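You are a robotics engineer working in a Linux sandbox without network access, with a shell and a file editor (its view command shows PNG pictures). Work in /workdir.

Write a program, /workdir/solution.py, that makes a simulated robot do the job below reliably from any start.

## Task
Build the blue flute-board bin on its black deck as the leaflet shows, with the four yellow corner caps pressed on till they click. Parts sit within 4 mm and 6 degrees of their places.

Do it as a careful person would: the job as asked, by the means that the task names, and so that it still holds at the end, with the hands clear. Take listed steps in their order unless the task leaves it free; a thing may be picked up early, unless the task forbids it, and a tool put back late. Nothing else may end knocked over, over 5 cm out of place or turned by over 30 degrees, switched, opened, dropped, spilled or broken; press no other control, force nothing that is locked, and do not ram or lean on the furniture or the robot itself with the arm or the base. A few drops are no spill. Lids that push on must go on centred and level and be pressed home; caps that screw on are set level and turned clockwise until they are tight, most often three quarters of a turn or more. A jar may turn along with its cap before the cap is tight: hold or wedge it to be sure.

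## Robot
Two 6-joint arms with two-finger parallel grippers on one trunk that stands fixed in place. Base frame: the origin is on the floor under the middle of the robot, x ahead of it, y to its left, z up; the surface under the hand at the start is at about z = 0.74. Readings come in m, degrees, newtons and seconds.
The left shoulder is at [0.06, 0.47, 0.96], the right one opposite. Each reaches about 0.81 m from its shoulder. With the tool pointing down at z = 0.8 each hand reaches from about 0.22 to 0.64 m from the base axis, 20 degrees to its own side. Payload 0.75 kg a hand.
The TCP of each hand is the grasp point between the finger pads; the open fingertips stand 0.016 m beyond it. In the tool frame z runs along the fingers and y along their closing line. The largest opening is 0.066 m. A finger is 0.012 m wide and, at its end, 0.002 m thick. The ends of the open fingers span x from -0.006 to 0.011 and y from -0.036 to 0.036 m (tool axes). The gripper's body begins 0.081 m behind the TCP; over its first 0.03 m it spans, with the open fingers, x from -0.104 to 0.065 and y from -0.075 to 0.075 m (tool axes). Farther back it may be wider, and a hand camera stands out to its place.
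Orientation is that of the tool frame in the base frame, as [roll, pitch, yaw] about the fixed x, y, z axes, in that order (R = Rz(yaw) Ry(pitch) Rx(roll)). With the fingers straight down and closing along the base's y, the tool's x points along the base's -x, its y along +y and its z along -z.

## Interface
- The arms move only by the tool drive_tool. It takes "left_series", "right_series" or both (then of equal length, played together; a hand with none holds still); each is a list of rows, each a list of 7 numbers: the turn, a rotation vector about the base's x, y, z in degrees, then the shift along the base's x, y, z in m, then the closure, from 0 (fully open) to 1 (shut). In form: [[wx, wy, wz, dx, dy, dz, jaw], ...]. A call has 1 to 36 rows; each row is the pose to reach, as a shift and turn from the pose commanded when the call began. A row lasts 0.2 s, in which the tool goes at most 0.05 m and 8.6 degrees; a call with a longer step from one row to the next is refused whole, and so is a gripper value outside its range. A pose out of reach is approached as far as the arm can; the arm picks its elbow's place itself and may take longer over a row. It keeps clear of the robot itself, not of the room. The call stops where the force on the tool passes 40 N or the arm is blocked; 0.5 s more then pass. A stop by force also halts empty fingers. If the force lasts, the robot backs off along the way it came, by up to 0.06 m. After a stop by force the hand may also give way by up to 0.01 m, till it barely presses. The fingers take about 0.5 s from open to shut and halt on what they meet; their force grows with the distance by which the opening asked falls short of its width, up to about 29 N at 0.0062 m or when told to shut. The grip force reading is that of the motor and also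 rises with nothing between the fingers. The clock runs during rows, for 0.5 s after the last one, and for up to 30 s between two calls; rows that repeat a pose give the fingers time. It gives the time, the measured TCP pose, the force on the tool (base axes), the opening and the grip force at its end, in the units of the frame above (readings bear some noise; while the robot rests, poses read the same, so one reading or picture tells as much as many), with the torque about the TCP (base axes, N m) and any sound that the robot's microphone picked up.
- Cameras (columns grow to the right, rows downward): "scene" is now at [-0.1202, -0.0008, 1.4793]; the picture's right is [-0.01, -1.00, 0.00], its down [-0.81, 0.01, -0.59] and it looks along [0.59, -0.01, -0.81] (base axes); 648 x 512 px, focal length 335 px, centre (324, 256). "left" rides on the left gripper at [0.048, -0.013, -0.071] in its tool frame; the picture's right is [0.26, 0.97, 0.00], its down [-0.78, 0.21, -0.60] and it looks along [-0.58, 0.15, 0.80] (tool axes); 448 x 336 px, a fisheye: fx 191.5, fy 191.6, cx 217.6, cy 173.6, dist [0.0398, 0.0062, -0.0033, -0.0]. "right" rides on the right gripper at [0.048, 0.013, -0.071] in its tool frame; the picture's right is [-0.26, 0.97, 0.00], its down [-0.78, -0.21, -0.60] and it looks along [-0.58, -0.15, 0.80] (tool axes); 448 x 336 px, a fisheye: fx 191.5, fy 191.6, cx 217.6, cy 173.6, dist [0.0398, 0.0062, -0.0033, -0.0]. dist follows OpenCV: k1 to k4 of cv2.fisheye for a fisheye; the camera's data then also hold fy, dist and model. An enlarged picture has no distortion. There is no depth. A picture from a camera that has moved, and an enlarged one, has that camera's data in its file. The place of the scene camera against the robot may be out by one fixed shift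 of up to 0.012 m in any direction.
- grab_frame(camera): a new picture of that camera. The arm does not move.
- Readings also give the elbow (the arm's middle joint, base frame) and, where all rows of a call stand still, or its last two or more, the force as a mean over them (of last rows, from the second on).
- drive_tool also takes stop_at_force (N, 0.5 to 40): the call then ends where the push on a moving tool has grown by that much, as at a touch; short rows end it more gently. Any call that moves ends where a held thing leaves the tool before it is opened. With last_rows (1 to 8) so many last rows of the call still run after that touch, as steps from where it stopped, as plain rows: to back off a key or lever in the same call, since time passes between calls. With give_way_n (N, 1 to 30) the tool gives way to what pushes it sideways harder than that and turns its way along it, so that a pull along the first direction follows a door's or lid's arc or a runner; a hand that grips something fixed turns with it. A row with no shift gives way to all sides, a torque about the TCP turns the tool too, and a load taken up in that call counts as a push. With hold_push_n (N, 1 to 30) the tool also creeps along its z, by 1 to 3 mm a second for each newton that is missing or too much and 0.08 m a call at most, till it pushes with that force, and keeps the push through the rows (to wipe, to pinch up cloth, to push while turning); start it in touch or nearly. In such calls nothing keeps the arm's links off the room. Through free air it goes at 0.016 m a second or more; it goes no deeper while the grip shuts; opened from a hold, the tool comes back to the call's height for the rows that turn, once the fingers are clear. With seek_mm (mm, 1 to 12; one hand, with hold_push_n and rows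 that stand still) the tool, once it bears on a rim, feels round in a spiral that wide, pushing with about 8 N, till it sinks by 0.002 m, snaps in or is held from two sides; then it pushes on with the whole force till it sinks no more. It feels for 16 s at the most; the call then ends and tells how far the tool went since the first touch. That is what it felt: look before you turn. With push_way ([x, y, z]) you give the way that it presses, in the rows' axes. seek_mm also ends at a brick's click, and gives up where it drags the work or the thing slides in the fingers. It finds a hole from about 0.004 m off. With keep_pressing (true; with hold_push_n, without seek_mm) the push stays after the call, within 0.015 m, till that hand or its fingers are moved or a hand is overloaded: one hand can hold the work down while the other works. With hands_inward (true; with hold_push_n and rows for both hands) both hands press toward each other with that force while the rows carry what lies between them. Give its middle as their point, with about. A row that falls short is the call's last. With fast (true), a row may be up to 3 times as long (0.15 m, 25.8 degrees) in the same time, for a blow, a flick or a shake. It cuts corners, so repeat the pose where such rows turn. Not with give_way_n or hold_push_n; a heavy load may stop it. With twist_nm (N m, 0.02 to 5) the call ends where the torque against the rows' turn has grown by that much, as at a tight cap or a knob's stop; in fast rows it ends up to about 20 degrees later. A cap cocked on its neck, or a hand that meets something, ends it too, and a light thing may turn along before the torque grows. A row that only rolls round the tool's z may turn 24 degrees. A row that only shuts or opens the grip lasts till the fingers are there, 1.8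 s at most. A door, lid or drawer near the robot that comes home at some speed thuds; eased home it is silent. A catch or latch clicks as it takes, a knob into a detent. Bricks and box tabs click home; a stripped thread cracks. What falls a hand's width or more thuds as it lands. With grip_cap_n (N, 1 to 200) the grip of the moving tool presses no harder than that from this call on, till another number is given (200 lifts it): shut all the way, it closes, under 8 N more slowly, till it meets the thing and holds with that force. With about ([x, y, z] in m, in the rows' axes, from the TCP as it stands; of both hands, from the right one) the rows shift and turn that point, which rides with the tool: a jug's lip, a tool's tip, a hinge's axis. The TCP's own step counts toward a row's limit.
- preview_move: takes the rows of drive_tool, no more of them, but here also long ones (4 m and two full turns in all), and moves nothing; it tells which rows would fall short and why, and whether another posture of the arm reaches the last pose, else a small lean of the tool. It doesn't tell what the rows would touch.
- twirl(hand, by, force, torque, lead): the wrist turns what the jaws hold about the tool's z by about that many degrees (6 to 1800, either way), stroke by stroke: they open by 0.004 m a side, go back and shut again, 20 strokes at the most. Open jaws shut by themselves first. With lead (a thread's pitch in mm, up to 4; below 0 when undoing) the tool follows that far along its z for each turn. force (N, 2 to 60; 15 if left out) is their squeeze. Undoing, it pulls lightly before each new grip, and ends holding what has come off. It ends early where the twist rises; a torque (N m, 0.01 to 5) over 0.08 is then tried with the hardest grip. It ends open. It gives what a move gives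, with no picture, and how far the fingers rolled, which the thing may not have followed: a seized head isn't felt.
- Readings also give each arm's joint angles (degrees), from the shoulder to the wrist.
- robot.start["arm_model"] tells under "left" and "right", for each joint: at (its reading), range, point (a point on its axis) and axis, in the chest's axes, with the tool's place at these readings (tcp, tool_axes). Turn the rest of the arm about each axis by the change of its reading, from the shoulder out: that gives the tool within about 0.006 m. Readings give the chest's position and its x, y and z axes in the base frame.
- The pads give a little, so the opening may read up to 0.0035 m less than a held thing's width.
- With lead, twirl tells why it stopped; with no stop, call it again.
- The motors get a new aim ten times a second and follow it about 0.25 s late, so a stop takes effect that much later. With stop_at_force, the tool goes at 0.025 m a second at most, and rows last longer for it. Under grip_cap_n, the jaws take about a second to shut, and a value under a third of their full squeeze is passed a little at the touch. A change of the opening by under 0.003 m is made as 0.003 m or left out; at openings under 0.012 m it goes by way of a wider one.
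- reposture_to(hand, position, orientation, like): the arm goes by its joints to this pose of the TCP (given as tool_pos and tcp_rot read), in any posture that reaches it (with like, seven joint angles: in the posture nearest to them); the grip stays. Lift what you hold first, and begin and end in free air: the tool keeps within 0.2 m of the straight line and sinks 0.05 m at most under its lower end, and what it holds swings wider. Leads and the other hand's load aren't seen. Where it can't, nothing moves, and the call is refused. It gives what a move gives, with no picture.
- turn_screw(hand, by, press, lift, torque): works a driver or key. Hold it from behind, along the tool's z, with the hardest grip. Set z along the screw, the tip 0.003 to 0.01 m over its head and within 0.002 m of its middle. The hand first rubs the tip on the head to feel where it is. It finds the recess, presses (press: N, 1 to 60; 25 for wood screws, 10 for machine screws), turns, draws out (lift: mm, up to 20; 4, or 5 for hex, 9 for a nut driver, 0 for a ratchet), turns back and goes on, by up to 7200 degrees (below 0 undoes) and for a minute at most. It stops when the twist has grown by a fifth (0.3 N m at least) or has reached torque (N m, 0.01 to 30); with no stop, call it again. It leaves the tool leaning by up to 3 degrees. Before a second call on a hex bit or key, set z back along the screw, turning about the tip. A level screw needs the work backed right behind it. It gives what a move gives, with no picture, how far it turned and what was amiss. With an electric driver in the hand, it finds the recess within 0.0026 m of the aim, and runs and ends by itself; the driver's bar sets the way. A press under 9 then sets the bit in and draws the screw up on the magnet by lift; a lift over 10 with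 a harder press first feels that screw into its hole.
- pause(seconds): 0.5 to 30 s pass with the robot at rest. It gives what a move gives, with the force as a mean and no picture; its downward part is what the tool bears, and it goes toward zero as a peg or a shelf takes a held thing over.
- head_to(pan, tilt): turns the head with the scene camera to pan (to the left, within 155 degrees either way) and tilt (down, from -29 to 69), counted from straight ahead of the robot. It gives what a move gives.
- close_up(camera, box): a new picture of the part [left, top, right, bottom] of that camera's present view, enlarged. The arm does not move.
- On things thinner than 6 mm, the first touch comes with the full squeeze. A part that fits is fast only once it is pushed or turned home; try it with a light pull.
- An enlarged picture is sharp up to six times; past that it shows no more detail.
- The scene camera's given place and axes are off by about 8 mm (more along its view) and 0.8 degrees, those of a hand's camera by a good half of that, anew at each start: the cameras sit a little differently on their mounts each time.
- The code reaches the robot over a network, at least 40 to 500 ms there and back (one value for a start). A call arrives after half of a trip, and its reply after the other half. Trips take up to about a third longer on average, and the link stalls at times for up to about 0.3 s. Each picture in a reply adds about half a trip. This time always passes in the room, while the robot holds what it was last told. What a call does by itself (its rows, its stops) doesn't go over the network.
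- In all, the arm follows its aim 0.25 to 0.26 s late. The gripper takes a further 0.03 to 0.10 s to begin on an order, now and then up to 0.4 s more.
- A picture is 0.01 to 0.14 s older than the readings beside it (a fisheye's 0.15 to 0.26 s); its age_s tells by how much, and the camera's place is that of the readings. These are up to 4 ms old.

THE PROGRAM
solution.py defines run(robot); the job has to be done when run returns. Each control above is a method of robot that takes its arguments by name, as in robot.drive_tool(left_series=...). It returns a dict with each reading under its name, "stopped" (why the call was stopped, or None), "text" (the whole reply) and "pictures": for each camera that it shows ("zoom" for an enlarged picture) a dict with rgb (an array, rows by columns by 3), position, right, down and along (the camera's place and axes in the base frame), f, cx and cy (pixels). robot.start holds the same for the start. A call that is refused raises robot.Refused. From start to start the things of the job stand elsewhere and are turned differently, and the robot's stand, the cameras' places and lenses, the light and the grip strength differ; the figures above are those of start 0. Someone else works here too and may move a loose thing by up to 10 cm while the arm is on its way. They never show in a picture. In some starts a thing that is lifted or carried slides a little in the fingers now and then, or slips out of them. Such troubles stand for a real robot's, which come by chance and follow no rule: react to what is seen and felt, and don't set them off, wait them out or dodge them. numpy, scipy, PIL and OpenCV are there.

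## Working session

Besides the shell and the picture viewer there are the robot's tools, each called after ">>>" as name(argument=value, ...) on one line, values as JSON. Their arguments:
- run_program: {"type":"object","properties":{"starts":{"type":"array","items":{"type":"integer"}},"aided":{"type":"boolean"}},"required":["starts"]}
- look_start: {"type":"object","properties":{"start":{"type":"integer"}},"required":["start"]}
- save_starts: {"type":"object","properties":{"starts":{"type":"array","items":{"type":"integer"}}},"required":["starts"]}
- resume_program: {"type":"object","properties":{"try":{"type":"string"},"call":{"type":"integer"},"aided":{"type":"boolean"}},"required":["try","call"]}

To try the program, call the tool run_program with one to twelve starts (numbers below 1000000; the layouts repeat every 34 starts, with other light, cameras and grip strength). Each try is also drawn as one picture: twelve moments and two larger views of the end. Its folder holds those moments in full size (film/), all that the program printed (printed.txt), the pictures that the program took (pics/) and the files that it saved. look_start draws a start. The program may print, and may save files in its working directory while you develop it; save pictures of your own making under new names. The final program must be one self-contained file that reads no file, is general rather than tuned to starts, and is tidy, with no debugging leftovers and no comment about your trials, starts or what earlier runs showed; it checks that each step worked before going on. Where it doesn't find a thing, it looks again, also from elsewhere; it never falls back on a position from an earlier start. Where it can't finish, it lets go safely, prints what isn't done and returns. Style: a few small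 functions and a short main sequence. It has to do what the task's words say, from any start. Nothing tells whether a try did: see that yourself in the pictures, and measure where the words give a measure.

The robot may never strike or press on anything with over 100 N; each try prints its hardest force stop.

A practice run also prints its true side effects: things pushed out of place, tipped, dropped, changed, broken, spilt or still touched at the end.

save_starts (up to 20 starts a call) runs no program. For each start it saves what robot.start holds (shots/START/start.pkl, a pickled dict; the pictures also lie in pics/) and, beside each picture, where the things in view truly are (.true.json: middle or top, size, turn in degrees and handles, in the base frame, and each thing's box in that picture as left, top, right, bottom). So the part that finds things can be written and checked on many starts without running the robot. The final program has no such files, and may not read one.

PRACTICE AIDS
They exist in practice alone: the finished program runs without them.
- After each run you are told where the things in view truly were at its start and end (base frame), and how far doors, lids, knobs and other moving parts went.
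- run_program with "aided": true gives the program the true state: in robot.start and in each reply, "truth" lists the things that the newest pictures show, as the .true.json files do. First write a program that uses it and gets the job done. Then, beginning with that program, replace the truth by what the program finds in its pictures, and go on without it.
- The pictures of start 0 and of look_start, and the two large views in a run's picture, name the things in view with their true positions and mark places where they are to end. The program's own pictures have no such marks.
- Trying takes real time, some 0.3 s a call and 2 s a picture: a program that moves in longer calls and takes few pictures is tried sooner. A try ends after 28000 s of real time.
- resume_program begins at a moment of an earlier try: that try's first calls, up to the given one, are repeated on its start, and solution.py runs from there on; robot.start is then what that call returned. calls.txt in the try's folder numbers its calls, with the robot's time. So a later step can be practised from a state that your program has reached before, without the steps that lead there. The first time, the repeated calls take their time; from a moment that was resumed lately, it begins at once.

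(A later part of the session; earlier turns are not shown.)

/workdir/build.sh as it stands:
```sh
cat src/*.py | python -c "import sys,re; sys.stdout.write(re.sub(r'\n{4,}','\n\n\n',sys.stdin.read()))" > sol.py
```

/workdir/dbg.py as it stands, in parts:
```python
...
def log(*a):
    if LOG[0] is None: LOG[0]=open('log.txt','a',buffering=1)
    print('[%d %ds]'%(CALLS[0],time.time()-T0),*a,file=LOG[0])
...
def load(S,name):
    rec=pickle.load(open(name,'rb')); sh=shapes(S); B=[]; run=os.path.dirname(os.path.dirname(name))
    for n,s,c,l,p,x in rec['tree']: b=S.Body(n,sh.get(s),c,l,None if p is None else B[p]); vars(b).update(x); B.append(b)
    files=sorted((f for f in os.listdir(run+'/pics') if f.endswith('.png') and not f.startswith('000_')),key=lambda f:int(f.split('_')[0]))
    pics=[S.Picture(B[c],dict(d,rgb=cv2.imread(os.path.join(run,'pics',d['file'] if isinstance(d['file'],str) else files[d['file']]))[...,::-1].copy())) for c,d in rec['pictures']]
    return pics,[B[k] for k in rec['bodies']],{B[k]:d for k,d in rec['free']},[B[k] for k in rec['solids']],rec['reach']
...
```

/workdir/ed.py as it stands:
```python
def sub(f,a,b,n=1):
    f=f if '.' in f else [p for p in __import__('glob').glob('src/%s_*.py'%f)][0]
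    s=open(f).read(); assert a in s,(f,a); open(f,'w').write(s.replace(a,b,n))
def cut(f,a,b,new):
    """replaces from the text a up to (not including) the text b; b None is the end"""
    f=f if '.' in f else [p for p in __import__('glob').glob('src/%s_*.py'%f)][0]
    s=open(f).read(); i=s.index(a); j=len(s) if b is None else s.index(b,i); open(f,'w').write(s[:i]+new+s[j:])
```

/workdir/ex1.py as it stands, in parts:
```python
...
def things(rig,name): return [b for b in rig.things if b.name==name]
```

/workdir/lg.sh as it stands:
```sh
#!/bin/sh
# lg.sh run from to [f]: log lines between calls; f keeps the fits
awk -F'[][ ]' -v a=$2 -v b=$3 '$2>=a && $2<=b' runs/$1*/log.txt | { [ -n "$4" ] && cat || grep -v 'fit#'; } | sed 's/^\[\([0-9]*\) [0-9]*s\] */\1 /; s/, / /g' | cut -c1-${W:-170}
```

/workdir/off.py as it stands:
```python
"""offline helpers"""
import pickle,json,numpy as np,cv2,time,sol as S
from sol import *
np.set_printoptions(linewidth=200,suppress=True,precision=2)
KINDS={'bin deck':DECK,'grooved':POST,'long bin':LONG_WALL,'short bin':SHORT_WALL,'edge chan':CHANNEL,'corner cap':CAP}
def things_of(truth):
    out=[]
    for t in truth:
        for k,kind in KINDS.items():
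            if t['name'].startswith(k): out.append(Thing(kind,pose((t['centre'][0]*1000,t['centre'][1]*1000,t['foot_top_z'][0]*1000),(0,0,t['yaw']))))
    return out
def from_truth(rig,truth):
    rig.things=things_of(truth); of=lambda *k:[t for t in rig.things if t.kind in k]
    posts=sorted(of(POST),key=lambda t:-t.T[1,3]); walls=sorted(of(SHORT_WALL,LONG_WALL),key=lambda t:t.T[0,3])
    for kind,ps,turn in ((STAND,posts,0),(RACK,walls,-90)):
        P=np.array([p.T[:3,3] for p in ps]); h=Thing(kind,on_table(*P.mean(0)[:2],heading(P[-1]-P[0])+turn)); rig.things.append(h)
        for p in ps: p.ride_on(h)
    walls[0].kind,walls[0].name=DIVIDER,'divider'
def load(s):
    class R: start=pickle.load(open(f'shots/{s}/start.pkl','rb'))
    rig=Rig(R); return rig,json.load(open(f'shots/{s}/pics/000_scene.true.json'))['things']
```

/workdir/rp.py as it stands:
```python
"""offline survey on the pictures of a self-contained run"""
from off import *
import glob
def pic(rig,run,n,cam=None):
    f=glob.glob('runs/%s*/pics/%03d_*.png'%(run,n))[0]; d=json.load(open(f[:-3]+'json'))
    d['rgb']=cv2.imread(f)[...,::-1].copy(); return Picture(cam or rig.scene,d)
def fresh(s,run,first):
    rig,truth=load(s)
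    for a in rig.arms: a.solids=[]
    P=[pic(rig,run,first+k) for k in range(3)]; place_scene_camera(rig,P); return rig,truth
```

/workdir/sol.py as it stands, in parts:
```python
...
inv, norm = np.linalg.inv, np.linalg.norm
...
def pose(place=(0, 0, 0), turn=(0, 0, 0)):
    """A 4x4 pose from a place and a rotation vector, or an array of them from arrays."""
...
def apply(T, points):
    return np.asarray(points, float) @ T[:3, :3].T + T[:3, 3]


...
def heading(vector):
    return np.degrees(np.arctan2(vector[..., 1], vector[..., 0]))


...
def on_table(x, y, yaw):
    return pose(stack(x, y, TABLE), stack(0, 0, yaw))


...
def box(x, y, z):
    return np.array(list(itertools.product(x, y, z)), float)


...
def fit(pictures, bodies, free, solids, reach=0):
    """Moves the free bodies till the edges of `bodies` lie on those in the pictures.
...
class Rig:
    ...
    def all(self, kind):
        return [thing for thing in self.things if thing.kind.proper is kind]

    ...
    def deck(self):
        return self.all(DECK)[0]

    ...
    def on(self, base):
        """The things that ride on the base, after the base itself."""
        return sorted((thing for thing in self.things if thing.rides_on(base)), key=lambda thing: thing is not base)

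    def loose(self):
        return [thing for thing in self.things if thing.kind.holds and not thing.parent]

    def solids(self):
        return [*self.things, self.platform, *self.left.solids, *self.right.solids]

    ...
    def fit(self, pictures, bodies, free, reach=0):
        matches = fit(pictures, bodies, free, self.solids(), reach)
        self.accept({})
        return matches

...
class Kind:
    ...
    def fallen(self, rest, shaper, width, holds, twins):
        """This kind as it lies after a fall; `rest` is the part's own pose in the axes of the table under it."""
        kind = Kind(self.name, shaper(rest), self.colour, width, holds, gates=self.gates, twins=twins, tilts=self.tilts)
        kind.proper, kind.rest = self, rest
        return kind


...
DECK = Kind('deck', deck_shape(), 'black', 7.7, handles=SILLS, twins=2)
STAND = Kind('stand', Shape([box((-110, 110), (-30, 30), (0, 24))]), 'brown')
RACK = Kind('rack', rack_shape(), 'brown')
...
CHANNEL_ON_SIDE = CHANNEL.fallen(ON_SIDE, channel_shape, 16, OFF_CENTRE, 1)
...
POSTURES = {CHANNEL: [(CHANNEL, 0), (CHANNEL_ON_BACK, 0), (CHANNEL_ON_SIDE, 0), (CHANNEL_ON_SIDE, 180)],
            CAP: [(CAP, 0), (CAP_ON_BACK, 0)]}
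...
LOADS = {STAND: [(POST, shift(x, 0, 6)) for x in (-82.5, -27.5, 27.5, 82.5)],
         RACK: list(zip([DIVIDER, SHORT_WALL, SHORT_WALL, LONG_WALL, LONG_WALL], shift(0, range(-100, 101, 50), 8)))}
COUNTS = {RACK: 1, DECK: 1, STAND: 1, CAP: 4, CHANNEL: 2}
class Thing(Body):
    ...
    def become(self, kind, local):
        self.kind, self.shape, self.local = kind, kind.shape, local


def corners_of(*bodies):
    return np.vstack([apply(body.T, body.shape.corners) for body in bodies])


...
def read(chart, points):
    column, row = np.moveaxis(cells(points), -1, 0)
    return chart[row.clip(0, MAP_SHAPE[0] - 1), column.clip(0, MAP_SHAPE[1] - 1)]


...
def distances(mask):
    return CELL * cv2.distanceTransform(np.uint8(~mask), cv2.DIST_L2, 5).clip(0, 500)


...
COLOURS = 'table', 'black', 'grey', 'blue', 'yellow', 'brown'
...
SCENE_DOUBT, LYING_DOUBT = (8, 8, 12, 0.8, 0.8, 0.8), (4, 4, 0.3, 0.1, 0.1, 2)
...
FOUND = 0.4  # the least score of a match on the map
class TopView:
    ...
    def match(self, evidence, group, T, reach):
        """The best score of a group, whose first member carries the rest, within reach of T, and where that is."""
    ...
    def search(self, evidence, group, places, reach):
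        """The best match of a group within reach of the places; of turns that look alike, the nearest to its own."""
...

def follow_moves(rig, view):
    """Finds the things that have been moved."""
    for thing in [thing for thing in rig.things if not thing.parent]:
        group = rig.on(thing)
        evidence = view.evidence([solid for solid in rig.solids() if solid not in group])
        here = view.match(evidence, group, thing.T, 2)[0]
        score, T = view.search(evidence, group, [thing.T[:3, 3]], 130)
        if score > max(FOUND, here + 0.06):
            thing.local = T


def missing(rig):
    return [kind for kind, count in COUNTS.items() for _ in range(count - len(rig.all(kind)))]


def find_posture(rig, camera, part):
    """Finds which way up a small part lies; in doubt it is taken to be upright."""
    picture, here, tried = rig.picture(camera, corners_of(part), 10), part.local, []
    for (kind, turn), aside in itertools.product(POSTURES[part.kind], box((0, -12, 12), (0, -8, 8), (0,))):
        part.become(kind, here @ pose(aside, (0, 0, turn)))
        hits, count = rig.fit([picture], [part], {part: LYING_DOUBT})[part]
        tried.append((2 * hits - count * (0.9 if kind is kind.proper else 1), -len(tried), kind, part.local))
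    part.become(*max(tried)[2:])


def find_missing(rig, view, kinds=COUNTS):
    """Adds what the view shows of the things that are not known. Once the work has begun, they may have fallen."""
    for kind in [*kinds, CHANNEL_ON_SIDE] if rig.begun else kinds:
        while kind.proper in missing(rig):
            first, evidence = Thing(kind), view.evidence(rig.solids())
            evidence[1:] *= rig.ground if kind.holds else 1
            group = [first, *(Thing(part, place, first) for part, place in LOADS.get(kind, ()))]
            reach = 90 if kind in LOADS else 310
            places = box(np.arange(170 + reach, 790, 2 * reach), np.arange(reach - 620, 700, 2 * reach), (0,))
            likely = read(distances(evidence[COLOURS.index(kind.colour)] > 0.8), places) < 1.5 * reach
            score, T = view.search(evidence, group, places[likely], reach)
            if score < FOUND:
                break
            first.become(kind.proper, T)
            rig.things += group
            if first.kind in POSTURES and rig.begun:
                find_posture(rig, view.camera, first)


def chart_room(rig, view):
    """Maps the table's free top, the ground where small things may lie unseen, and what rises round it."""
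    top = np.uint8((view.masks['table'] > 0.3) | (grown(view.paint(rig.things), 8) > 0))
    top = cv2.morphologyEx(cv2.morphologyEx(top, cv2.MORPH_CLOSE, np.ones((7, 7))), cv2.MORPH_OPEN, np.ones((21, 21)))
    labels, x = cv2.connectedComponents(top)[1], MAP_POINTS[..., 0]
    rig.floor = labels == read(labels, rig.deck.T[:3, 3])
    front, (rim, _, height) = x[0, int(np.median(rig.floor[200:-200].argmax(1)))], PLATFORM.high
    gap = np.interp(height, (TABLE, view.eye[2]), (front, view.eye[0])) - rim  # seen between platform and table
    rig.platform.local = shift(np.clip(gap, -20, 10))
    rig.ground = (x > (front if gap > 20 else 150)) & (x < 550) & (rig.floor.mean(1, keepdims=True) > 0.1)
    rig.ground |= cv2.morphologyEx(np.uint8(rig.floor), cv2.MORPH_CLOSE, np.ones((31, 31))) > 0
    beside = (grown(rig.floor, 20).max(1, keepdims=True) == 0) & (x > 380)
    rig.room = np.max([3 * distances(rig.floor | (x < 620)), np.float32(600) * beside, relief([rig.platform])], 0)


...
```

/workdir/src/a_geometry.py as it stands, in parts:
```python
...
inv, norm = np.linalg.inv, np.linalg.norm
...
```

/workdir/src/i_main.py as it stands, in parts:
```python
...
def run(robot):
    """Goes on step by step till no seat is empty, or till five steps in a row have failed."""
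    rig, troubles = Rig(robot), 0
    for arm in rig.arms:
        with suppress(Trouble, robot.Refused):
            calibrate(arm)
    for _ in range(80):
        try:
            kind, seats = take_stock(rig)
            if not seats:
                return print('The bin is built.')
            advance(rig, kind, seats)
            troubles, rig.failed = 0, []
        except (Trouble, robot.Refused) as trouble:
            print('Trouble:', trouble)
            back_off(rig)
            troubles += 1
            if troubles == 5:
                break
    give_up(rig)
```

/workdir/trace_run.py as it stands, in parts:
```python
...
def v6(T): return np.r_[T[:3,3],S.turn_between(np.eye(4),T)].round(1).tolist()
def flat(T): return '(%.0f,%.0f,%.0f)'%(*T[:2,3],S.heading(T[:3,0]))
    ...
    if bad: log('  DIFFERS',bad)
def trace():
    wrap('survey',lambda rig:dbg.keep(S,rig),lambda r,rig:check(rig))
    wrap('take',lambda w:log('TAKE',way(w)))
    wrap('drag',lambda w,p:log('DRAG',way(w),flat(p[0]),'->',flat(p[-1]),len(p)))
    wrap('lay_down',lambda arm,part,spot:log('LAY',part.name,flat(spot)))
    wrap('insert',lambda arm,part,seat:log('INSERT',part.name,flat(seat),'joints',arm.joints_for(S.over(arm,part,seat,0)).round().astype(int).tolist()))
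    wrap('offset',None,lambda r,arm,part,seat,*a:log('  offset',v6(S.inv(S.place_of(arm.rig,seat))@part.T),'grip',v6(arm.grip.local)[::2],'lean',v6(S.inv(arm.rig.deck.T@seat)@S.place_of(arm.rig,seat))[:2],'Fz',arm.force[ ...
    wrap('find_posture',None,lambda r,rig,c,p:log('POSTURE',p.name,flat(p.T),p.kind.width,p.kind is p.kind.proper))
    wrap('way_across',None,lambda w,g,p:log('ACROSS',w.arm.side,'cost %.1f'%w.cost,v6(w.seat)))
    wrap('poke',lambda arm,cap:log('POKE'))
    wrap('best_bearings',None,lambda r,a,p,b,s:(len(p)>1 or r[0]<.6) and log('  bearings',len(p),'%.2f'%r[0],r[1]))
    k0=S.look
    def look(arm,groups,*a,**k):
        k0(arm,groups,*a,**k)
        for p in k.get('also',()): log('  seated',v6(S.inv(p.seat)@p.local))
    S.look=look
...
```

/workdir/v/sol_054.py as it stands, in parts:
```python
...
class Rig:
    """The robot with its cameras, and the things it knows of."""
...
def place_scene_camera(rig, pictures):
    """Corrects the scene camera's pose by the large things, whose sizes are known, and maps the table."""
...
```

```bash
cd /workdir; cat > an8.py <<'E'
import glob,re,sys,numpy as np
np.set_printoptions(precision=1,suppress=True,linewidth=200)
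D={}
for f in sorted(sum((glob.glob('runs/%s*/log.txt'%p) for p in sys.argv[1:]),[])):
    for l in open(f):
        m=re.search(r'INSERT (.*) \(',l)
        if m: k=m.group(1)
        m=re.search(r'seated (\[.*\])',l)
        if m: D.setdefault(k,[]).append(eval(m.group(1)))
for k,v in D.items():
    v=np.array(v); print(k,len(v),'mean',v.mean(0),'sd',v.std(0),'max',abs(v).max(0))
    if k in('channel','divider'): print(np.sort(np.linalg.norm(v[:,:3],axis=1))[-8:])
E
python an8.py 049 05
```

```text
post 100 mean [-0.2 -0.2  0.7 -0.1  0.1  0. ] sd [0.2 0.3 0.5 0.2 0.2 0.3] max [1.3 1.3 2.2 0.4 0.7 1.1]
long wall 50 mean [ 0. -0.  0. -0.  0. -0.] sd [0.1 0.5 0.4 0.2 0.1 0.1] max [0.4 1.6 1.5 1.  0.4 0.4]
short wall 50 mean [-0.1 -0.1  0.1 -0.   0.   0.1] sd [0.4 0.5 0.3 0.1 0.2 0.2] max [0.9 1.6 0.9 0.3 0.5 0.5]
divider 25 mean [-0.5  0.   0.3 -0.1 -0.  -0. ] sd [0.7 0.3 0.5 0.6 0.2 0.1] max [1.4 0.6 1.4 2.3 0.6 0.3]
[1.2 1.2 1.3 1.3 1.4 1.5 1.6 1.7]
channel 51 mean [-0.4  0.   0.5  0.   0.   0. ] sd [1.2 0.4 0.7 0.5 0.2 0.1] max [3.1 1.1 2.1 1.4 0.7 0.4]
[2.1 2.2 2.2 2.3 2.4 2.7 2.8 3.1]
cap 103 mean [ 0.   0.   0.4  0.   0.  -0. ] sd [0.3 0.3 0.3 0.2 0.2 0.1] max [0.7 0.8 1.3 0.5 0.4 0.3]
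```

```bash
cd /workdir; cp -r src v/src_056; cat > e.py <<'E'
from ed import *
cut('f','def follow_moves','def missing','''def follow_moves(rig, view, things):
    """Finds those of the things that have been moved."""
    for thing in things:
        group = rig.on(thing)
        evidence = view.evidence([solid for solid in rig.solids() if solid not in group])
        here = view.match(evidence, group, thing.T, 2)[0]
        score, T = view.search(evidence, group, [thing.T[:3, 3]], 130)
        if score > max(FOUND, here + 0.06):
            thing.local = T


''')
cut('f','def find_posture','def chart_room','''def find_posture(rig, camera, part):
    """Finds which way up a small part lies, upright in doubt; tells whether a close view shows such a part at all."""
    picture, here, tried = rig.picture(camera, corners_of(part), 10), part.local, []
    postures = POSTURES[part.kind][:None if rig.begun else 1]
    for (kind, turn), aside in itertools.product(postures, box((0, -12, 12), (0, -8, 8), (0,))):
        part.become(kind, here @ pose(aside, (0, 0, turn)))
        hits, count = rig.fit([picture], [part], {part: LYING_DOUBT})[part]
        score = 2 * hits - count * (0.9 if kind is kind.proper else 1)
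        tried.append((score, -len(tried), kind, part.local, hits > 0.36 * (count + 10)))
    *_, kind, local, shown = max(tried)
    part.become(kind, local)
    return shown


def find_missing(rig, view, kinds=COUNTS):
    """Adds what the view shows of the things that are not known. Once the work has begun, they may have fallen."""
    doubtful, mistaken = rig.begun or view.camera is not rig.scene, []
    for kind in [*kinds, CHANNEL_ON_SIDE] if rig.begun else kinds:
        while kind.proper in missing(rig) and len(mistaken) < 4:
            first, evidence = Thing(kind), view.evidence(rig.solids() + mistaken)
            evidence[1:] *= rig.ground if kind.holds else 1
            group = [first, *(Thing(part, place, first) for part, place in LOADS.get(kind, ()))]
            reach = 90 if kind in LOADS else 350
            places = box(np.arange(130 + reach, 790, 2 * reach), np.arange(reach - 700, 700, 2 * reach), (0,))
            likely = read(distances(evidence[COLOURS.index(kind.colour)] > 0.8), places) < 1.5 * reach
            score, T = view.search(evidence, group, places[likely], reach)
            if score < FOUND:
                break
            first.become(kind.proper, T)
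            rig.things += group
            if first.kind in POSTURES and doubtful and not find_posture(rig, view.camera, first):
                rig.things.remove(first)
                mistaken.append(Thing(kind, T))


''')
sub('f','''    follow_moves(rig, view)
    find_missing(rig, view)
''','''    follow_moves(rig, view, [thing for kind in (RACK, DECK, STAND) for thing in rig.all(kind)])
    find_missing(rig, view)
    follow_moves(rig, view, rig.loose())
''')
sub('trace_run.py',"lambda r,rig,c,p:log('POSTURE',p.name,flat(p.T),p.kind.width,p.kind is p.kind.proper)","lambda r,rig,c,p:log('POSTURE',p.name,flat(p.T),p.kind.width,p.kind is p.kind.proper,'shown' if r else 'MISTAKEN')")
sub('trace_run.py',"log('  seated',v6(S.inv(p.seat)@p.local))","log('  seated',v6(S.inv(p.seat)@p.local),'truly',true_seat(arm.rig,p))")
sub('trace_run.py',"def trace():",'''def true_seat(rig,p):
    tr=rig.robot.truth or []; d=[t for t in tr if t['name'].startswith('bin deck')]
    c=[t for t in tr for b in off.things_of([t]) if b.shape is p.shape]
    if not d or not c: return None
    yaw=d[0]['yaw']; yaw+=180*(abs((yaw-S.heading(rig.deck.T[:3,0])+180)%360-180)>90)
    D=S.on_table(*1000*np.array(d[0]['centre'][:2]),yaw)@p.seat
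    e=min((S.apply(S.inv(D),1000*np.array(t['centre']))-p.shape.middle for t in c),key=S.norm)
    return e.round(1).tolist()
def trace():''')
E
python e.py; sh build.sh; sed -n 1,12p t5.py; grep -n 'def match' -A3 sol.py | head -3; python - <<'E'
import json
print(json.load(open('/workdir/shots/26/pics/000_scene.true.json'))['things'][5])
E
```

```text
"""replays the recorded surveys"""
import os
os.environ['OMP_NUM_THREADS']=os.environ['OPENBLAS_NUM_THREADS']='1'
import dbg,sol as S,numpy as np,cv2,pickle,time,glob,json,sys,trace_run as TR
from sol import *
ALL=[0,1,3,5,6,8,9,12,16,17,18,19]
S.Rig.clicked=False; S.Rig.begun=False; S.Rig.failed=[]; S.Rig.platform=Body('platform',PLATFORM,'black')
def state(run,call='*'):
    names=dbg.named(S); names['robot']=None
    class Un(pickle.Unpickler):
        def persistent_load(s,k): return names[k]
    return Un(open(glob.glob(f'runs/{run}/state_{call}.pkl')[0],'rb')).load()
849:    def match(self, evidence, group, T, reach):
850-        """The best score of a group, whose first member carries the rest, within reach of T, and where that is."""
851-        before, group[0].local = group[0].local, T
{'name': 'long bin wall', 'centre': [0.55, 0.473, 0.791], 'size': [0.189, 0.004, 0.087], 'yaw': -86.0, 'tilt': 0, 'foot_top_z': [0.748, 0.835], 'box': [213, 172, 276, 203]}
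```

```bash
cd /workdir; cat > e.py <<'E'
from ed import *
sub('f','''    doubtful, mistaken = rig.begun or view.camera is not rig.scene, []
    for kind in [*kinds, CHANNEL_ON_SIDE] if rig.begun else kinds:
        while kind.proper in missing(rig) and len(mistaken) < 4:
''','''    for kind in [*kinds, CHANNEL_ON_SIDE] if rig.begun else kinds:
        doubtful, mistaken = kind.proper in POSTURES and (rig.begun or view.camera is not rig.scene), []
        while kind.proper in missing(rig) and len(mistaken) < 3:
''')
sub('f',"if first.kind in POSTURES and doubtful and not","if doubtful and not")
sub('f','''            reach = 90 if kind in LOADS else 350
            places = box(np.arange(130 + reach, 790, 2 * reach), np.arange(reach - 700, 700, 2 * reach), (0,))
''','''            reach, side = (90, 620) if kind in LOADS else (350, 700)
            places = box(np.arange(170 + reach, 790, 2 * reach), np.arange(reach - side, 700, 2 * reach), (0,))
''')
E
python e.py; sh build.sh; ls shots | tr '\n' ' '; cat > t37.py <<'E'
"""first survey, old against new"""
import os,sys
os.environ['OMP_NUM_THREADS']=os.environ['OPENBLAS_NUM_THREADS']='1'
from rp import *
import importlib.util
sp=importlib.util.spec_from_file_location('old','v/sol_054.py'); O=importlib.util.module_from_spec(sp); sp.loader.exec_module(O)
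done=set()
for d in sorted(glob.glob('runs/0[345]*_start*'),reverse=True):
    s=int(d.split('start')[1])
    if s in done or not os.path.exists('shots/%d/start.pkl'%s) or s%2!=int(sys.argv[1]): continue
    z=sorted(int(f.split('/')[-1][:-9]) for f in glob.glob(d+'/pics/*_zoom.png'))[:3]
    if len(z)<3 or z[0]>40 : continue
    done.add(s); out=[]
    for M in (O,S):
        class R: start=pickle.load(open(f'shots/{s}/start.pkl','rb'))
        rig=M.Rig(R)
        for a in rig.arms: a.solids=[]
        try: M.place_scene_camera(rig,[pic(rig,d[5:]+'/../'+d[5:],n) for n in z])
        except Exception as e: print(s,'ERR',e)
        out.append(np.array([t.T[:2,3] for t in rig.things]))
    print(s,len(out[0]),len(out[1]),round(cKDTree(out[0]).query(out[1])[0].max(),1),end=' | ',flush=True)
E
sed -i "s#'runs/%s\*/pics#'runs/%s/pics#" rp.py; sed -i "s#d\[5:\]+'/../'+d\[5:\]#d[5:]#" t37.py; (timeout 560 python t37.py 0 > v/o0.txt 2>&1 & timeout 560 python t37.py 1 > v/o1.txt 2>&1; wait); cat v/o0.txt v/o1.txt
```

```text
0 1 10 11 12 13 14 15 16 17 18 19 2 24 25 26 28 3 4 5 6 7 8 9 28 17 17 0.1 | 26 18 18 0.1 | 24 18 18 1.8 | 8 18 18 0.1 | 12 18 18 2.7 | 6 17 17 1.8 | 4 18 18 1.8 | 25 18 18 1.8 | 5 18 18 1.8 | 9 18 18 1.8 | 7 17 17 2.0 | 15 18 18 1.8 | 
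```

```bash
cd /workdir; sed -i "s/troubles == 5/troubles == 7/; s/till five steps in a row/till seven steps in a row/" src/i_main.py; sh build.sh; ./res.sh
```

```text
(no output)
```

>>> run_program(starts=[24,25,26,28], aided=true)

```text
start 24: the program ran to its end; ended at 1157 s after 1123 calls; force stops 0; side effects: none; picture: runs/058_start24/film.png
truly, at the start (base frame, m): bin deck middle [0.392, 0.052, 0.754], turned -90.0 degrees; grooved corner post middle [0.505, -0.199, 0.806], turned -87.0 degrees; grooved corner post middle [0.508, -0.254, 0.806], turned 3.0 degrees; grooved corner post middle [0.511, -0.309, 0.806], turned -87.0 degrees; grooved corner post middle [0.514, -0.364, 0.806], turned 3.0 degrees; long bin wall middle [0.451, 0.357, 0.791], turned -113.0 degrees; edge channel middle [0.274, -0.29, 0.748], turned -108.0 degrees; long bin wall middle [0.496, 0.337, 0.791], turned -113.0 degrees; edge channel middle [0.6, -0.035, 0.748], turned 99.0 degrees; short bin wall middle [0.313, 0.417, 0.793], turned -113.0 degrees; short bin wall middle [0.359, 0.397, 0.793], turned -113.0 degrees; short bin wall middle [0.405, 0.377, 0.793], turned -113.0 degrees; corner cap middle [0.25, 0.062, 0.748], turned 147.0 degrees; corner cap middle [0.282, -0.144, 0.748], turned -170.0 degrees; corner cap middle [0.435, -0.24, 0.748], turned 179.0 degrees; corner cap middle [0.387, -0.433, 0.748], turned -143.0 degrees
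truly, at the end (base frame, m): bin deck middle [0.428, -0.008, 0.754], turned 124.0 degrees; grooved corner post middle [0.427, -0.13, 0.806], turned 34.0 degrees; grooved corner post middle [0.314, 0.035, 0.806], turned -56.0 degrees; grooved corner post middle [0.542, -0.051, 0.806], turned 124.0 degrees; grooved corner post middle [0.429, 0.114, 0.806], turned -146.0 degrees; long bin wall middle [0.486, 0.032, 0.811], turned -55.0 degrees; edge channel middle [0.486, 0.031, 0.85], turned -55.0 degrees; long bin wall middle [0.371, -0.048, 0.811], turned -55.0 degrees; edge channel middle [0.371, -0.048, 0.85], turned 125.0 degrees; short bin wall middle [0.427, -0.009, 0.791], turned -146.0 degrees; short bin wall middle [0.372, 0.074, 0.813], turned -145.0 degrees; short bin wall middle [0.485, -0.091, 0.813], turned -146.0 degrees; corner cap middle [0.542, -0.051, 0.866], turned 179.0 degrees; corner cap middle [0.314, 0.035, 0.866], turned 97.0 degrees; corner cap middle [0.427, -0.13, 0.866], turned -88.0 degrees; corner cap middle [0.429, 0.114, 0.866], turned -120.0 degrees
Trouble: the channel has slid
The bin is built.

start 25: the program ran to its end; ended at 1388 s after 1279 calls; force stops 0; side effects: none; picture: runs/058_start25/film.png
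truly, at the start (base frame, m): bin deck middle [0.463, 0.103, 0.754], turned -42.0 degrees; grooved corner post middle [0.491, -0.155, 0.806], turned -83.0 degrees; grooved corner post middle [0.497, -0.209, 0.806], turned 7.0 degrees; grooved corner post middle [0.504, -0.264, 0.806], turned -83.0 degrees; grooved corner post middle [0.51, -0.319, 0.806], turned 7.0 degrees; long bin wall middle [0.457, 0.367, 0.791], turned -109.0 degrees; edge channel middle [0.23, -0.21, 0.748], turned -92.0 degrees; long bin wall middle [0.504, 0.351, 0.791], turned -109.0 degrees; edge channel middle [0.335, -0.156, 0.748], turned -80.0 degrees; short bin wall middle [0.315, 0.414, 0.793], turned -109.0 degrees; short bin wall middle [0.362, 0.398, 0.793], turned -109.0 degrees; short bin wall middle [0.41, 0.382, 0.793], turned -109.0 degrees; corner cap middle [0.254, 0.034, 0.748], turned 96.0 degrees; corner cap middle [0.58, -0.125, 0.748], turned -100.0 degrees; corner cap middle [0.4, -0.148, 0.748], turned 27.0 degrees; corner cap middle [0.404, -0.415, 0.748], turned 55.0 degrees
truly, at the end (base frame, m): bin deck middle [0.327, -0.111, 0.754], turned -88.0 degrees; grooved corner post middle [0.394, -0.009, 0.806], turned -178.0 degrees; grooved corner post middle [0.26, -0.213, 0.806], turned 2.0 degrees; grooved corner post middle [0.4, -0.209, 0.806], turned 92.0 degrees; grooved corner post middle [0.254, -0.013, 0.806], turned -88.0 degrees; long bin wall middle [0.397, -0.11, 0.811], turned -88.0 degrees; edge channel middle [0.257, -0.114, 0.85], turned -88.0 degrees; long bin wall middle [0.257, -0.114, 0.811], turned -88.0 degrees; edge channel middle [0.397, -0.11, 0.85], turned 92.0 degrees; short bin wall middle [0.326, -0.111, 0.791], turned -178.0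 degrees; short bin wall middle [0.323, -0.011, 0.813], turned -178.0 degrees; short bin wall middle [0.33, -0.211, 0.813], turned -178.0 degrees; corner cap middle [0.254, -0.013, 0.866], turned -97.0 degrees; corner cap middle [0.4, -0.209, 0.866], turned -147.0 degrees; corner cap middle [0.26, -0.213, 0.866], turned 42.0 degrees; corner cap middle [0.394, -0.009, 0.866], turned 143.0 degrees
The bin is built.

start 26: the program ran to its end; ended at 1537 s after 1356 calls; force stops 0; side effects: none; picture: runs/058_start26/film.png
truly, at the start (base frame, m): bin deck middle [0.38, 0.181, 0.754], turned -99.0 degrees; grooved corner post middle [0.55, -0.032, 0.806], turned -102.0 degrees; grooved corner post middle [0.538, -0.086, 0.806], turned -12.0 degrees; grooved corner post middle [0.527, -0.14, 0.806], turned -102.0 degrees; grooved corner post middle [0.515, -0.194, 0.806], turned -12.0 degrees; long bin wall middle [0.55, 0.473, 0.791], turned -86.0 degrees; edge channel middle [0.294, -0.119, 0.748], turned -150.0 degrees; long bin wall middle [0.6, 0.477, 0.791], turned -86.0 degrees; edge channel middle [0.37, -0.005, 0.748], turned -156.0 degrees; short bin wall middle [0.401, 0.464, 0.793], turned -86.0 degrees; short bin wall middle [0.451, 0.467, 0.793], turned -86.0 degrees; short bin wall middle [0.501, 0.47, 0.793], turned -86.0 degrees; corner cap middle [0.551, 0.255, 0.748], turned 26.0 degrees; corner cap middle [0.232, 0.169, 0.748], turned 10.0 degrees; corner cap middle [0.423, -0.276, 0.748], turned 155.0 degrees; corner cap middle [0.439, -0.167, 0.748], turned 51.0 degrees
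truly, at the end (base frame, m): bin deck middle [0.396, 0.146, 0.754], turned -2.0 degrees; grooved corner post middle [0.299, 0.22, 0.806], turned -92.0 degrees; grooved corner post middle [0.499, 0.212, 0.806], turned 178.0 degrees; grooved corner post middle [0.294, 0.08, 0.806], turned -2.0 degrees; grooved corner post middle [0.494, 0.072, 0.806], turned 88.0 degrees; long bin wall middle [0.394, 0.076, 0.811], turned -2.0 degrees; edge channel middle [0.394, 0.076, 0.85], turned -2.0 degrees; long bin wall middle [0.399, 0.216, 0.811], turned -2.0 degrees; edge channel middle [0.398, 0.216, 0.85], turned 178.0 degrees; short bin wall middle [0.396, 0.147, 0.791], turned -92.0 degrees; short bin wall middle [0.496, 0.143, 0.813], turned -92.0 degrees; short bin wall middle [0.297, 0.151, 0.813], turned -92.0 degrees; corner cap middle [0.551, 0.255, 0.748], turned 26.0 degrees; corner cap middle [0.232, 0.169, 0.748], turned 10.0 degrees; corner cap middle [0.423, -0.276, 0.748], turned 155.0 degrees; corner cap middle [0.439, -0.167, 0.748], turned 51.0 degrees
Trouble: the channel stands off its seat
Trouble: the channel stands off its seat
Trouble: the channel stands off its seat
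Trouble: the channel stands off its seat
Trouble: the channel stands off its seat
Trouble: the channel stands off its seat
Trouble: the channel stands off its seat
Trouble: the channel stands off its seat
Not finished. Still to be set: 1 x channel, 4 x cap

start 28: the program ran to its end; ended at 1386 s after 1183 calls; force stops 0; side effects: none; picture: runs/058_start28/film.png
truly, at the start (base frame, m): bin deck middle [0.479, 0.079, 0.754], turned -13.0 degrees; grooved corner post middle [0.581, -0.107, 0.806], turned -102.0 degrees; grooved corner post middle [0.569, -0.16, 0.806], turned -12.0 degrees; grooved corner post middle [0.557, -0.214, 0.806], turned -102.0 degrees; grooved corner post middle [0.545, -0.268, 0.806], turned -12.0 degrees; long bin wall middle [0.476, 0.312, 0.791], turned -127.0 degrees; edge channel middle [0.33, -0.154, 0.748], turned -98.0 degrees; long bin wall middle [0.516, 0.282, 0.791], turned -127.0 degrees; edge channel middle [0.4, -0.281, 0.748], turned 104.0 degrees; short bin wall middle [0.357, 0.403, 0.793], turned -127.0 degrees; short bin wall middle [0.397, 0.373, 0.793], turned -127.0 degrees; short bin wall middle [0.437, 0.343, 0.793], turned -127.0 degrees; corner cap middle [0.407, -0.085, 0.748], turned -110.0 degrees; corner cap middle [0.468, -0.315, 0.748], turned 147.0 degrees; corner cap middle [0.582, -0.347, 0.748], turned 83.0 degrees; post stand middle [0.563, -0.187, 0.752], turned -102.0 degrees
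truly, at the end (base frame, m): bin deck middle [0.391, 0.066, 0.754], turned 174.0 degrees; grooved corner post middle [0.284, 0.007, 0.806], turned -6.0 degrees; grooved corner post middle [0.299, 0.146, 0.806], turned -96.0 degrees; grooved corner post middle [0.484, -0.014, 0.806], turned 84.0 degrees; grooved corner post middle [0.498, 0.125, 0.806], turned 174.0 degrees; long bin wall middle [0.384, -0.004, 0.811], turned 174.0 degrees; edge channel middle [0.384, -0.004, 0.85], turned -6.0 degrees; long bin wall middle [0.399, 0.135, 0.811], turned 174.0 degrees; edge channel middle [0.399, 0.135, 0.85], turned -6.0 degrees; short bin wall middle [0.391, 0.067, 0.791], turned 84.0 degrees; short bin wall middle [0.491, 0.056, 0.813], turned -96.0 degrees; short bin wall middle [0.292, 0.076, 0.813], turned 84.0 degrees; corner cap middle [0.484, -0.014, 0.866], turned -146.0 degrees; corner cap middle [0.299, 0.146, 0.866], turned 123.0 degrees; corner cap middle [0.284, 0.007, 0.866], turned -65.0 degrees; corner cap middle [0.498, 0.125, 0.866], turned 33.0 degrees
The bin is built.
```

```bash
cd /workdir; cat solution.py; grep -E 'INSERT (channel|div)|seated|TROUBLE' runs/058_start26/log.txt | sed -n '/divider/,$p' | cut -c1-150
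```

```text
import sys
sys.path.insert(0,'/workdir')
from trace_run import run
[584 917s] INSERT divider (0,0,90) joints [-40, 40, 84, -12, 51, 58]
[625 969s]   seated [-1.6, -0.0, 0.0, -2.5, 0.0, 0.1] truly [-1.1, 2.0, 0.4]
[654 1005s] INSERT channel (0,70,180) joints [-55, 42, 73, 8, 60, -58]
[680 1050s]   seated [-0.9, -0.6, 5.0, 0.6, -0.1, -0.1] truly [-1.6, -0.1, 0.0]
[680 1050s] TROUBLE the channel stands off its seat
[708 1093s] INSERT channel (0,-70,180) joints [-40, 29, 96, 8, 48, -45]
[748 1165s]   seated [-1.7, -0.4, 1.6, 0.6, -0.1, 0.0] truly [-2.5, 1.0, 0.0]
[774 1205s] INSERT channel (0,70,0) joints [-53, 44, 69, 6, 60, -55]
[820 1303s]   seated [1.0, 0.3, 5.6, -0.3, 0.5, 0.0] truly [2.6, 0.1, 0.0]
[820 1303s] TROUBLE the channel stands off its seat
[848 1335s] INSERT channel (0,70,0) joints [-50, 48, 61, 0, 71, -49]
[903 1434s]   seated [1.4, 0.6, 5.9, -0.4, 0.2, -0.2] truly [-1.4, -0.0, 0.0]
[903 1434s] TROUBLE the channel stands off its seat
[936 1472s] INSERT channel (0,70,0) joints [-57, 41, 76, 20, 53, -66]
[1019 1634s]   seated [-0.3, 1.2, 6.1, -0.5, 0.0, -0.2] truly [0.5, 1.1, 0.0]
[1019 1634s] TROUBLE the channel stands off its seat
[1050 1669s] INSERT channel (0,70,0) joints [-51, 47, 63, 8, 64, -53]
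[1100 1756s]   seated [0.4, 0.8, 4.5, -0.2, 0.4, -0.1] truly [1.5, 1.1, 0.0]
[1100 1756s] TROUBLE the channel stands off its seat
[1132 1791s] INSERT channel (0,70,0) joints [-55, 42, 74, 9, 60, -59]
[1173 1862s]   seated [-0.1, 1.3, 5.3, -0.3, 0.1, -0.1] truly [-0.5, 1.0, 0.0]
[1173 1862s] TROUBLE the channel stands off its seat
[1203 1896s] INSERT channel (0,70,0) joints [-48, 52, 55, -1, 73, -47]
[1291 2054s]   seated [0.3, 1.1, 7.0, -0.4, -0.1, -0.0] truly [1.5, 1.1, 0.0]
[1291 2054s] TROUBLE the channel stands off its seat
[1322 2085s] INSERT channel (0,70,0) joints [-59, 39, 82, 34, 47, -80]
[1352 2137s]   seated [0.2, -0.3, 2.7, 0.0, 0.2, -0.1] truly [-0.4, 0.0, 0.0]
[1352 2137s] TROUBLE the channel stands off its seat
```

```bash
cd /workdir; cat ov.py; W=210 ./lg.sh 058_start26 654 680 f
```

```text
"""ov.py run fit-numbers...: refit and draw"""
import sys,glob,numpy as np,cv2,time,sol as S,dbg
run=glob.glob('runs/'+sys.argv[1]+'*')[0]; rows=[]; scale=1.2
for n in sys.argv[2:]:
    if n.startswith('x'): scale=float(n[1:]); continue
    pics,bodies,free,solids,reach=dbg.load(S,'%s/ov/%03d.pkl'%(run,int(n.rstrip('p')))); before={b:b.local for b in free}
    if not n.endswith('p'):
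        t=time.time(); r=S.fit(pics,bodies,free,solids,reach); print(n,'%.2fs'%(time.time()-t),[(b.name,round(float(S.share(r,b)),2)) for b in r],[(b.name,dbg.delta(S,before[b],b.local).round(1).tolist()) for b in free])
    rows.append(dbg.row([dbg.overlay(S,p,bodies,solids,scale) for p in pics]))
W=max(r.shape[1] for r in rows); cv2.imwrite('v/m.png',np.vstack([np.pad(r,((0,0),(0,W-r.shape[1]),(0,0))) for r in rows])[...,::-1])
654 fit#597 0.2s ch=0.85 | grip[-0.1 0.1 -0.8 -0.1 -0.5 -0.4]
654 INSERT channel (0,70,180) joints [-55 42 73 8 60 -58]
658 fit#612 0.2s ra=0.73 di=0.44 wa=0.18 wa=0.64 wa=0.66 wa=0.39 de=0.58 st=0.45 po=0.54 po=0.00 po=0.16 po=0.00 ca=0.00 ca=0.09 ca=0.24 ca=0.00 ch=0.74 | hand[-1.4 -0.6 -1.1 -0.3 0.3 0.0]
658 fit#613 0.4s ra=0.72 di=0.43 wa=0.18 wa=0.62 wa=0.68 wa=0.39 de=0.58 st=0.45 po=0.51 po=0.00 po=0.16 po=0.00 ca=0.00 ca=0.09 ca=0.24 ca=0.00 ch=0.71 | 
658 fit#614 0.5s ra=0.72 di=0.43 wa=0.12 wa=0.62 wa=0.68 wa=0.39 de=0.57 st=0.45 po=0.54 po=0.00 po=0.16 po=0.00 ca=0.00 ca=0.09 ca=0.24 ca=0.00 ch=0.71 | hand[-10.1 7.2 1.3 -0.4 -1.1 1.1]
658 fit#615 0.3s ra=0.72 di=0.42 wa=0.07 wa=0.67 wa=0.68 wa=0.38 de=0.56 st=0.45 po=0.52 po=0.00 po=0.16 po=0.00 ca=0.00 ca=0.09 ca=0.24 ca=0.00 ch=0.69 | 
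661 fit#616 1.2s ch=0.84 de=0.66 di=0.51 wa=0.55 wa=0.80 wa=0.80 wa=0.78 po=0.64 po=0.71 po=0.69 po=0.00 | 
661 offset [1.0 0.1 51.1 0.5 0.7 -0.2] grip [-0.1 -1.1 -0.2] lean [0.1 -0.0] Fz -3.4
666 fit#631 0.6s ch=0.81 de=0.62 di=0.57 wa=0.31 wa=0.78 wa=0.78 wa=0.62 po=0.51 po=0.23 po=0.77 po=0.00 | hand[0.3 0.1 1.0 0.0 0.2 0.1]
666 offset [-0.6 -0.4 19.1 0.1 -0.2 -0.3] grip [-0.1 -1.2 -0.5] lean [0.1 -0.0] Fz 3.8
670 fit#632 0.8s ch=0.78 de=0.59 di=0.79 wa=0.24 wa=0.83 wa=0.68 wa=0.67 po=0.60 po=0.09 po=0.77 po=0.23 | 
670 offset [0.2 -0.2 7.3 0.3 0.2 0.0] grip [-0.1 -1.2 -0.3] lean [0.1 -0.0] Fz 4.6
672 press 10 sank 6.7 F [1.2 -2.1 10.0] opening 11.3
675 fit#633 0.6s ch=0.84 de=0.65 di=0.76 wa=0.60 wa=0.80 wa=0.66 wa=0.65 po=0.65 po=0.00 po=0.78 po=0.07 | hand[0.1 -0.8 -0.1 -0.0 0.1 0.3] grip[0.1 0.1 -0.1 -0.1 -1.0 -0.1] post[0.0 -0.0 0.2 -0.7 0.1 0.0]
675 offset [-1.0 0.9 0.9 1.0 -0.2 -0.1] grip [0.0 -1.2 -1.2] lean [0.1 0.8] Fz 8.0
680 fit#634 0.7s ch=0.80 de=0.74 di=0.83 wa=0.42 wa=0.79 wa=0.70 wa=0.68 po=0.64 po=0.66 po=0.71 po=0.61 | channel[-0.9 -0.6 5.0 0.6 -0.1 -0.1]
680 seated [-0.9 -0.6 5.0 0.6 -0.1 -0.1] truly [-1.6 -0.1 0.0]
680 TROUBLE the channel stands off its seat
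```

```bash
cd /workdir; python ov.py 058_start26 x1.1 634p 634
```

```text
634 0.54s [('channel', 0.8), ('deck', 0.74), ('divider', 0.83), ('short wall', 0.42), ('short wall', 0.79), ('long wall', 0.7), ('long wall', 0.68), ('post', 0.64), ('post', 0.66), ('post', 0.71), ('post', 0.61)] [('left hand', [-0.3, 0.2, -0.3, 0.1, -0.1, -0.2]), ('grip', [-0.0, 0.0, -0.0, 0.0, -0.0, 0.0]), ('deck', [0.0, 0.1, 0.1, -0.1, 0.0, 0.1]), ('post', [-0.0, 0.0, 0.0, -0.4, -0.1, 0.0]), ('post', [0.0, -0.0, -0.0, 0.0, 0.0, -0.0]), ('post', [0.0, -0.0, 0.1, -0.1, 0.1, -0.1]), ('post', [0.0, 0.0, -0.0, -0.0, 0.0, 0.0]), ('channel', [-0.9, -0.6, 5.0, 0.6, -0.1, -0.1])]
```

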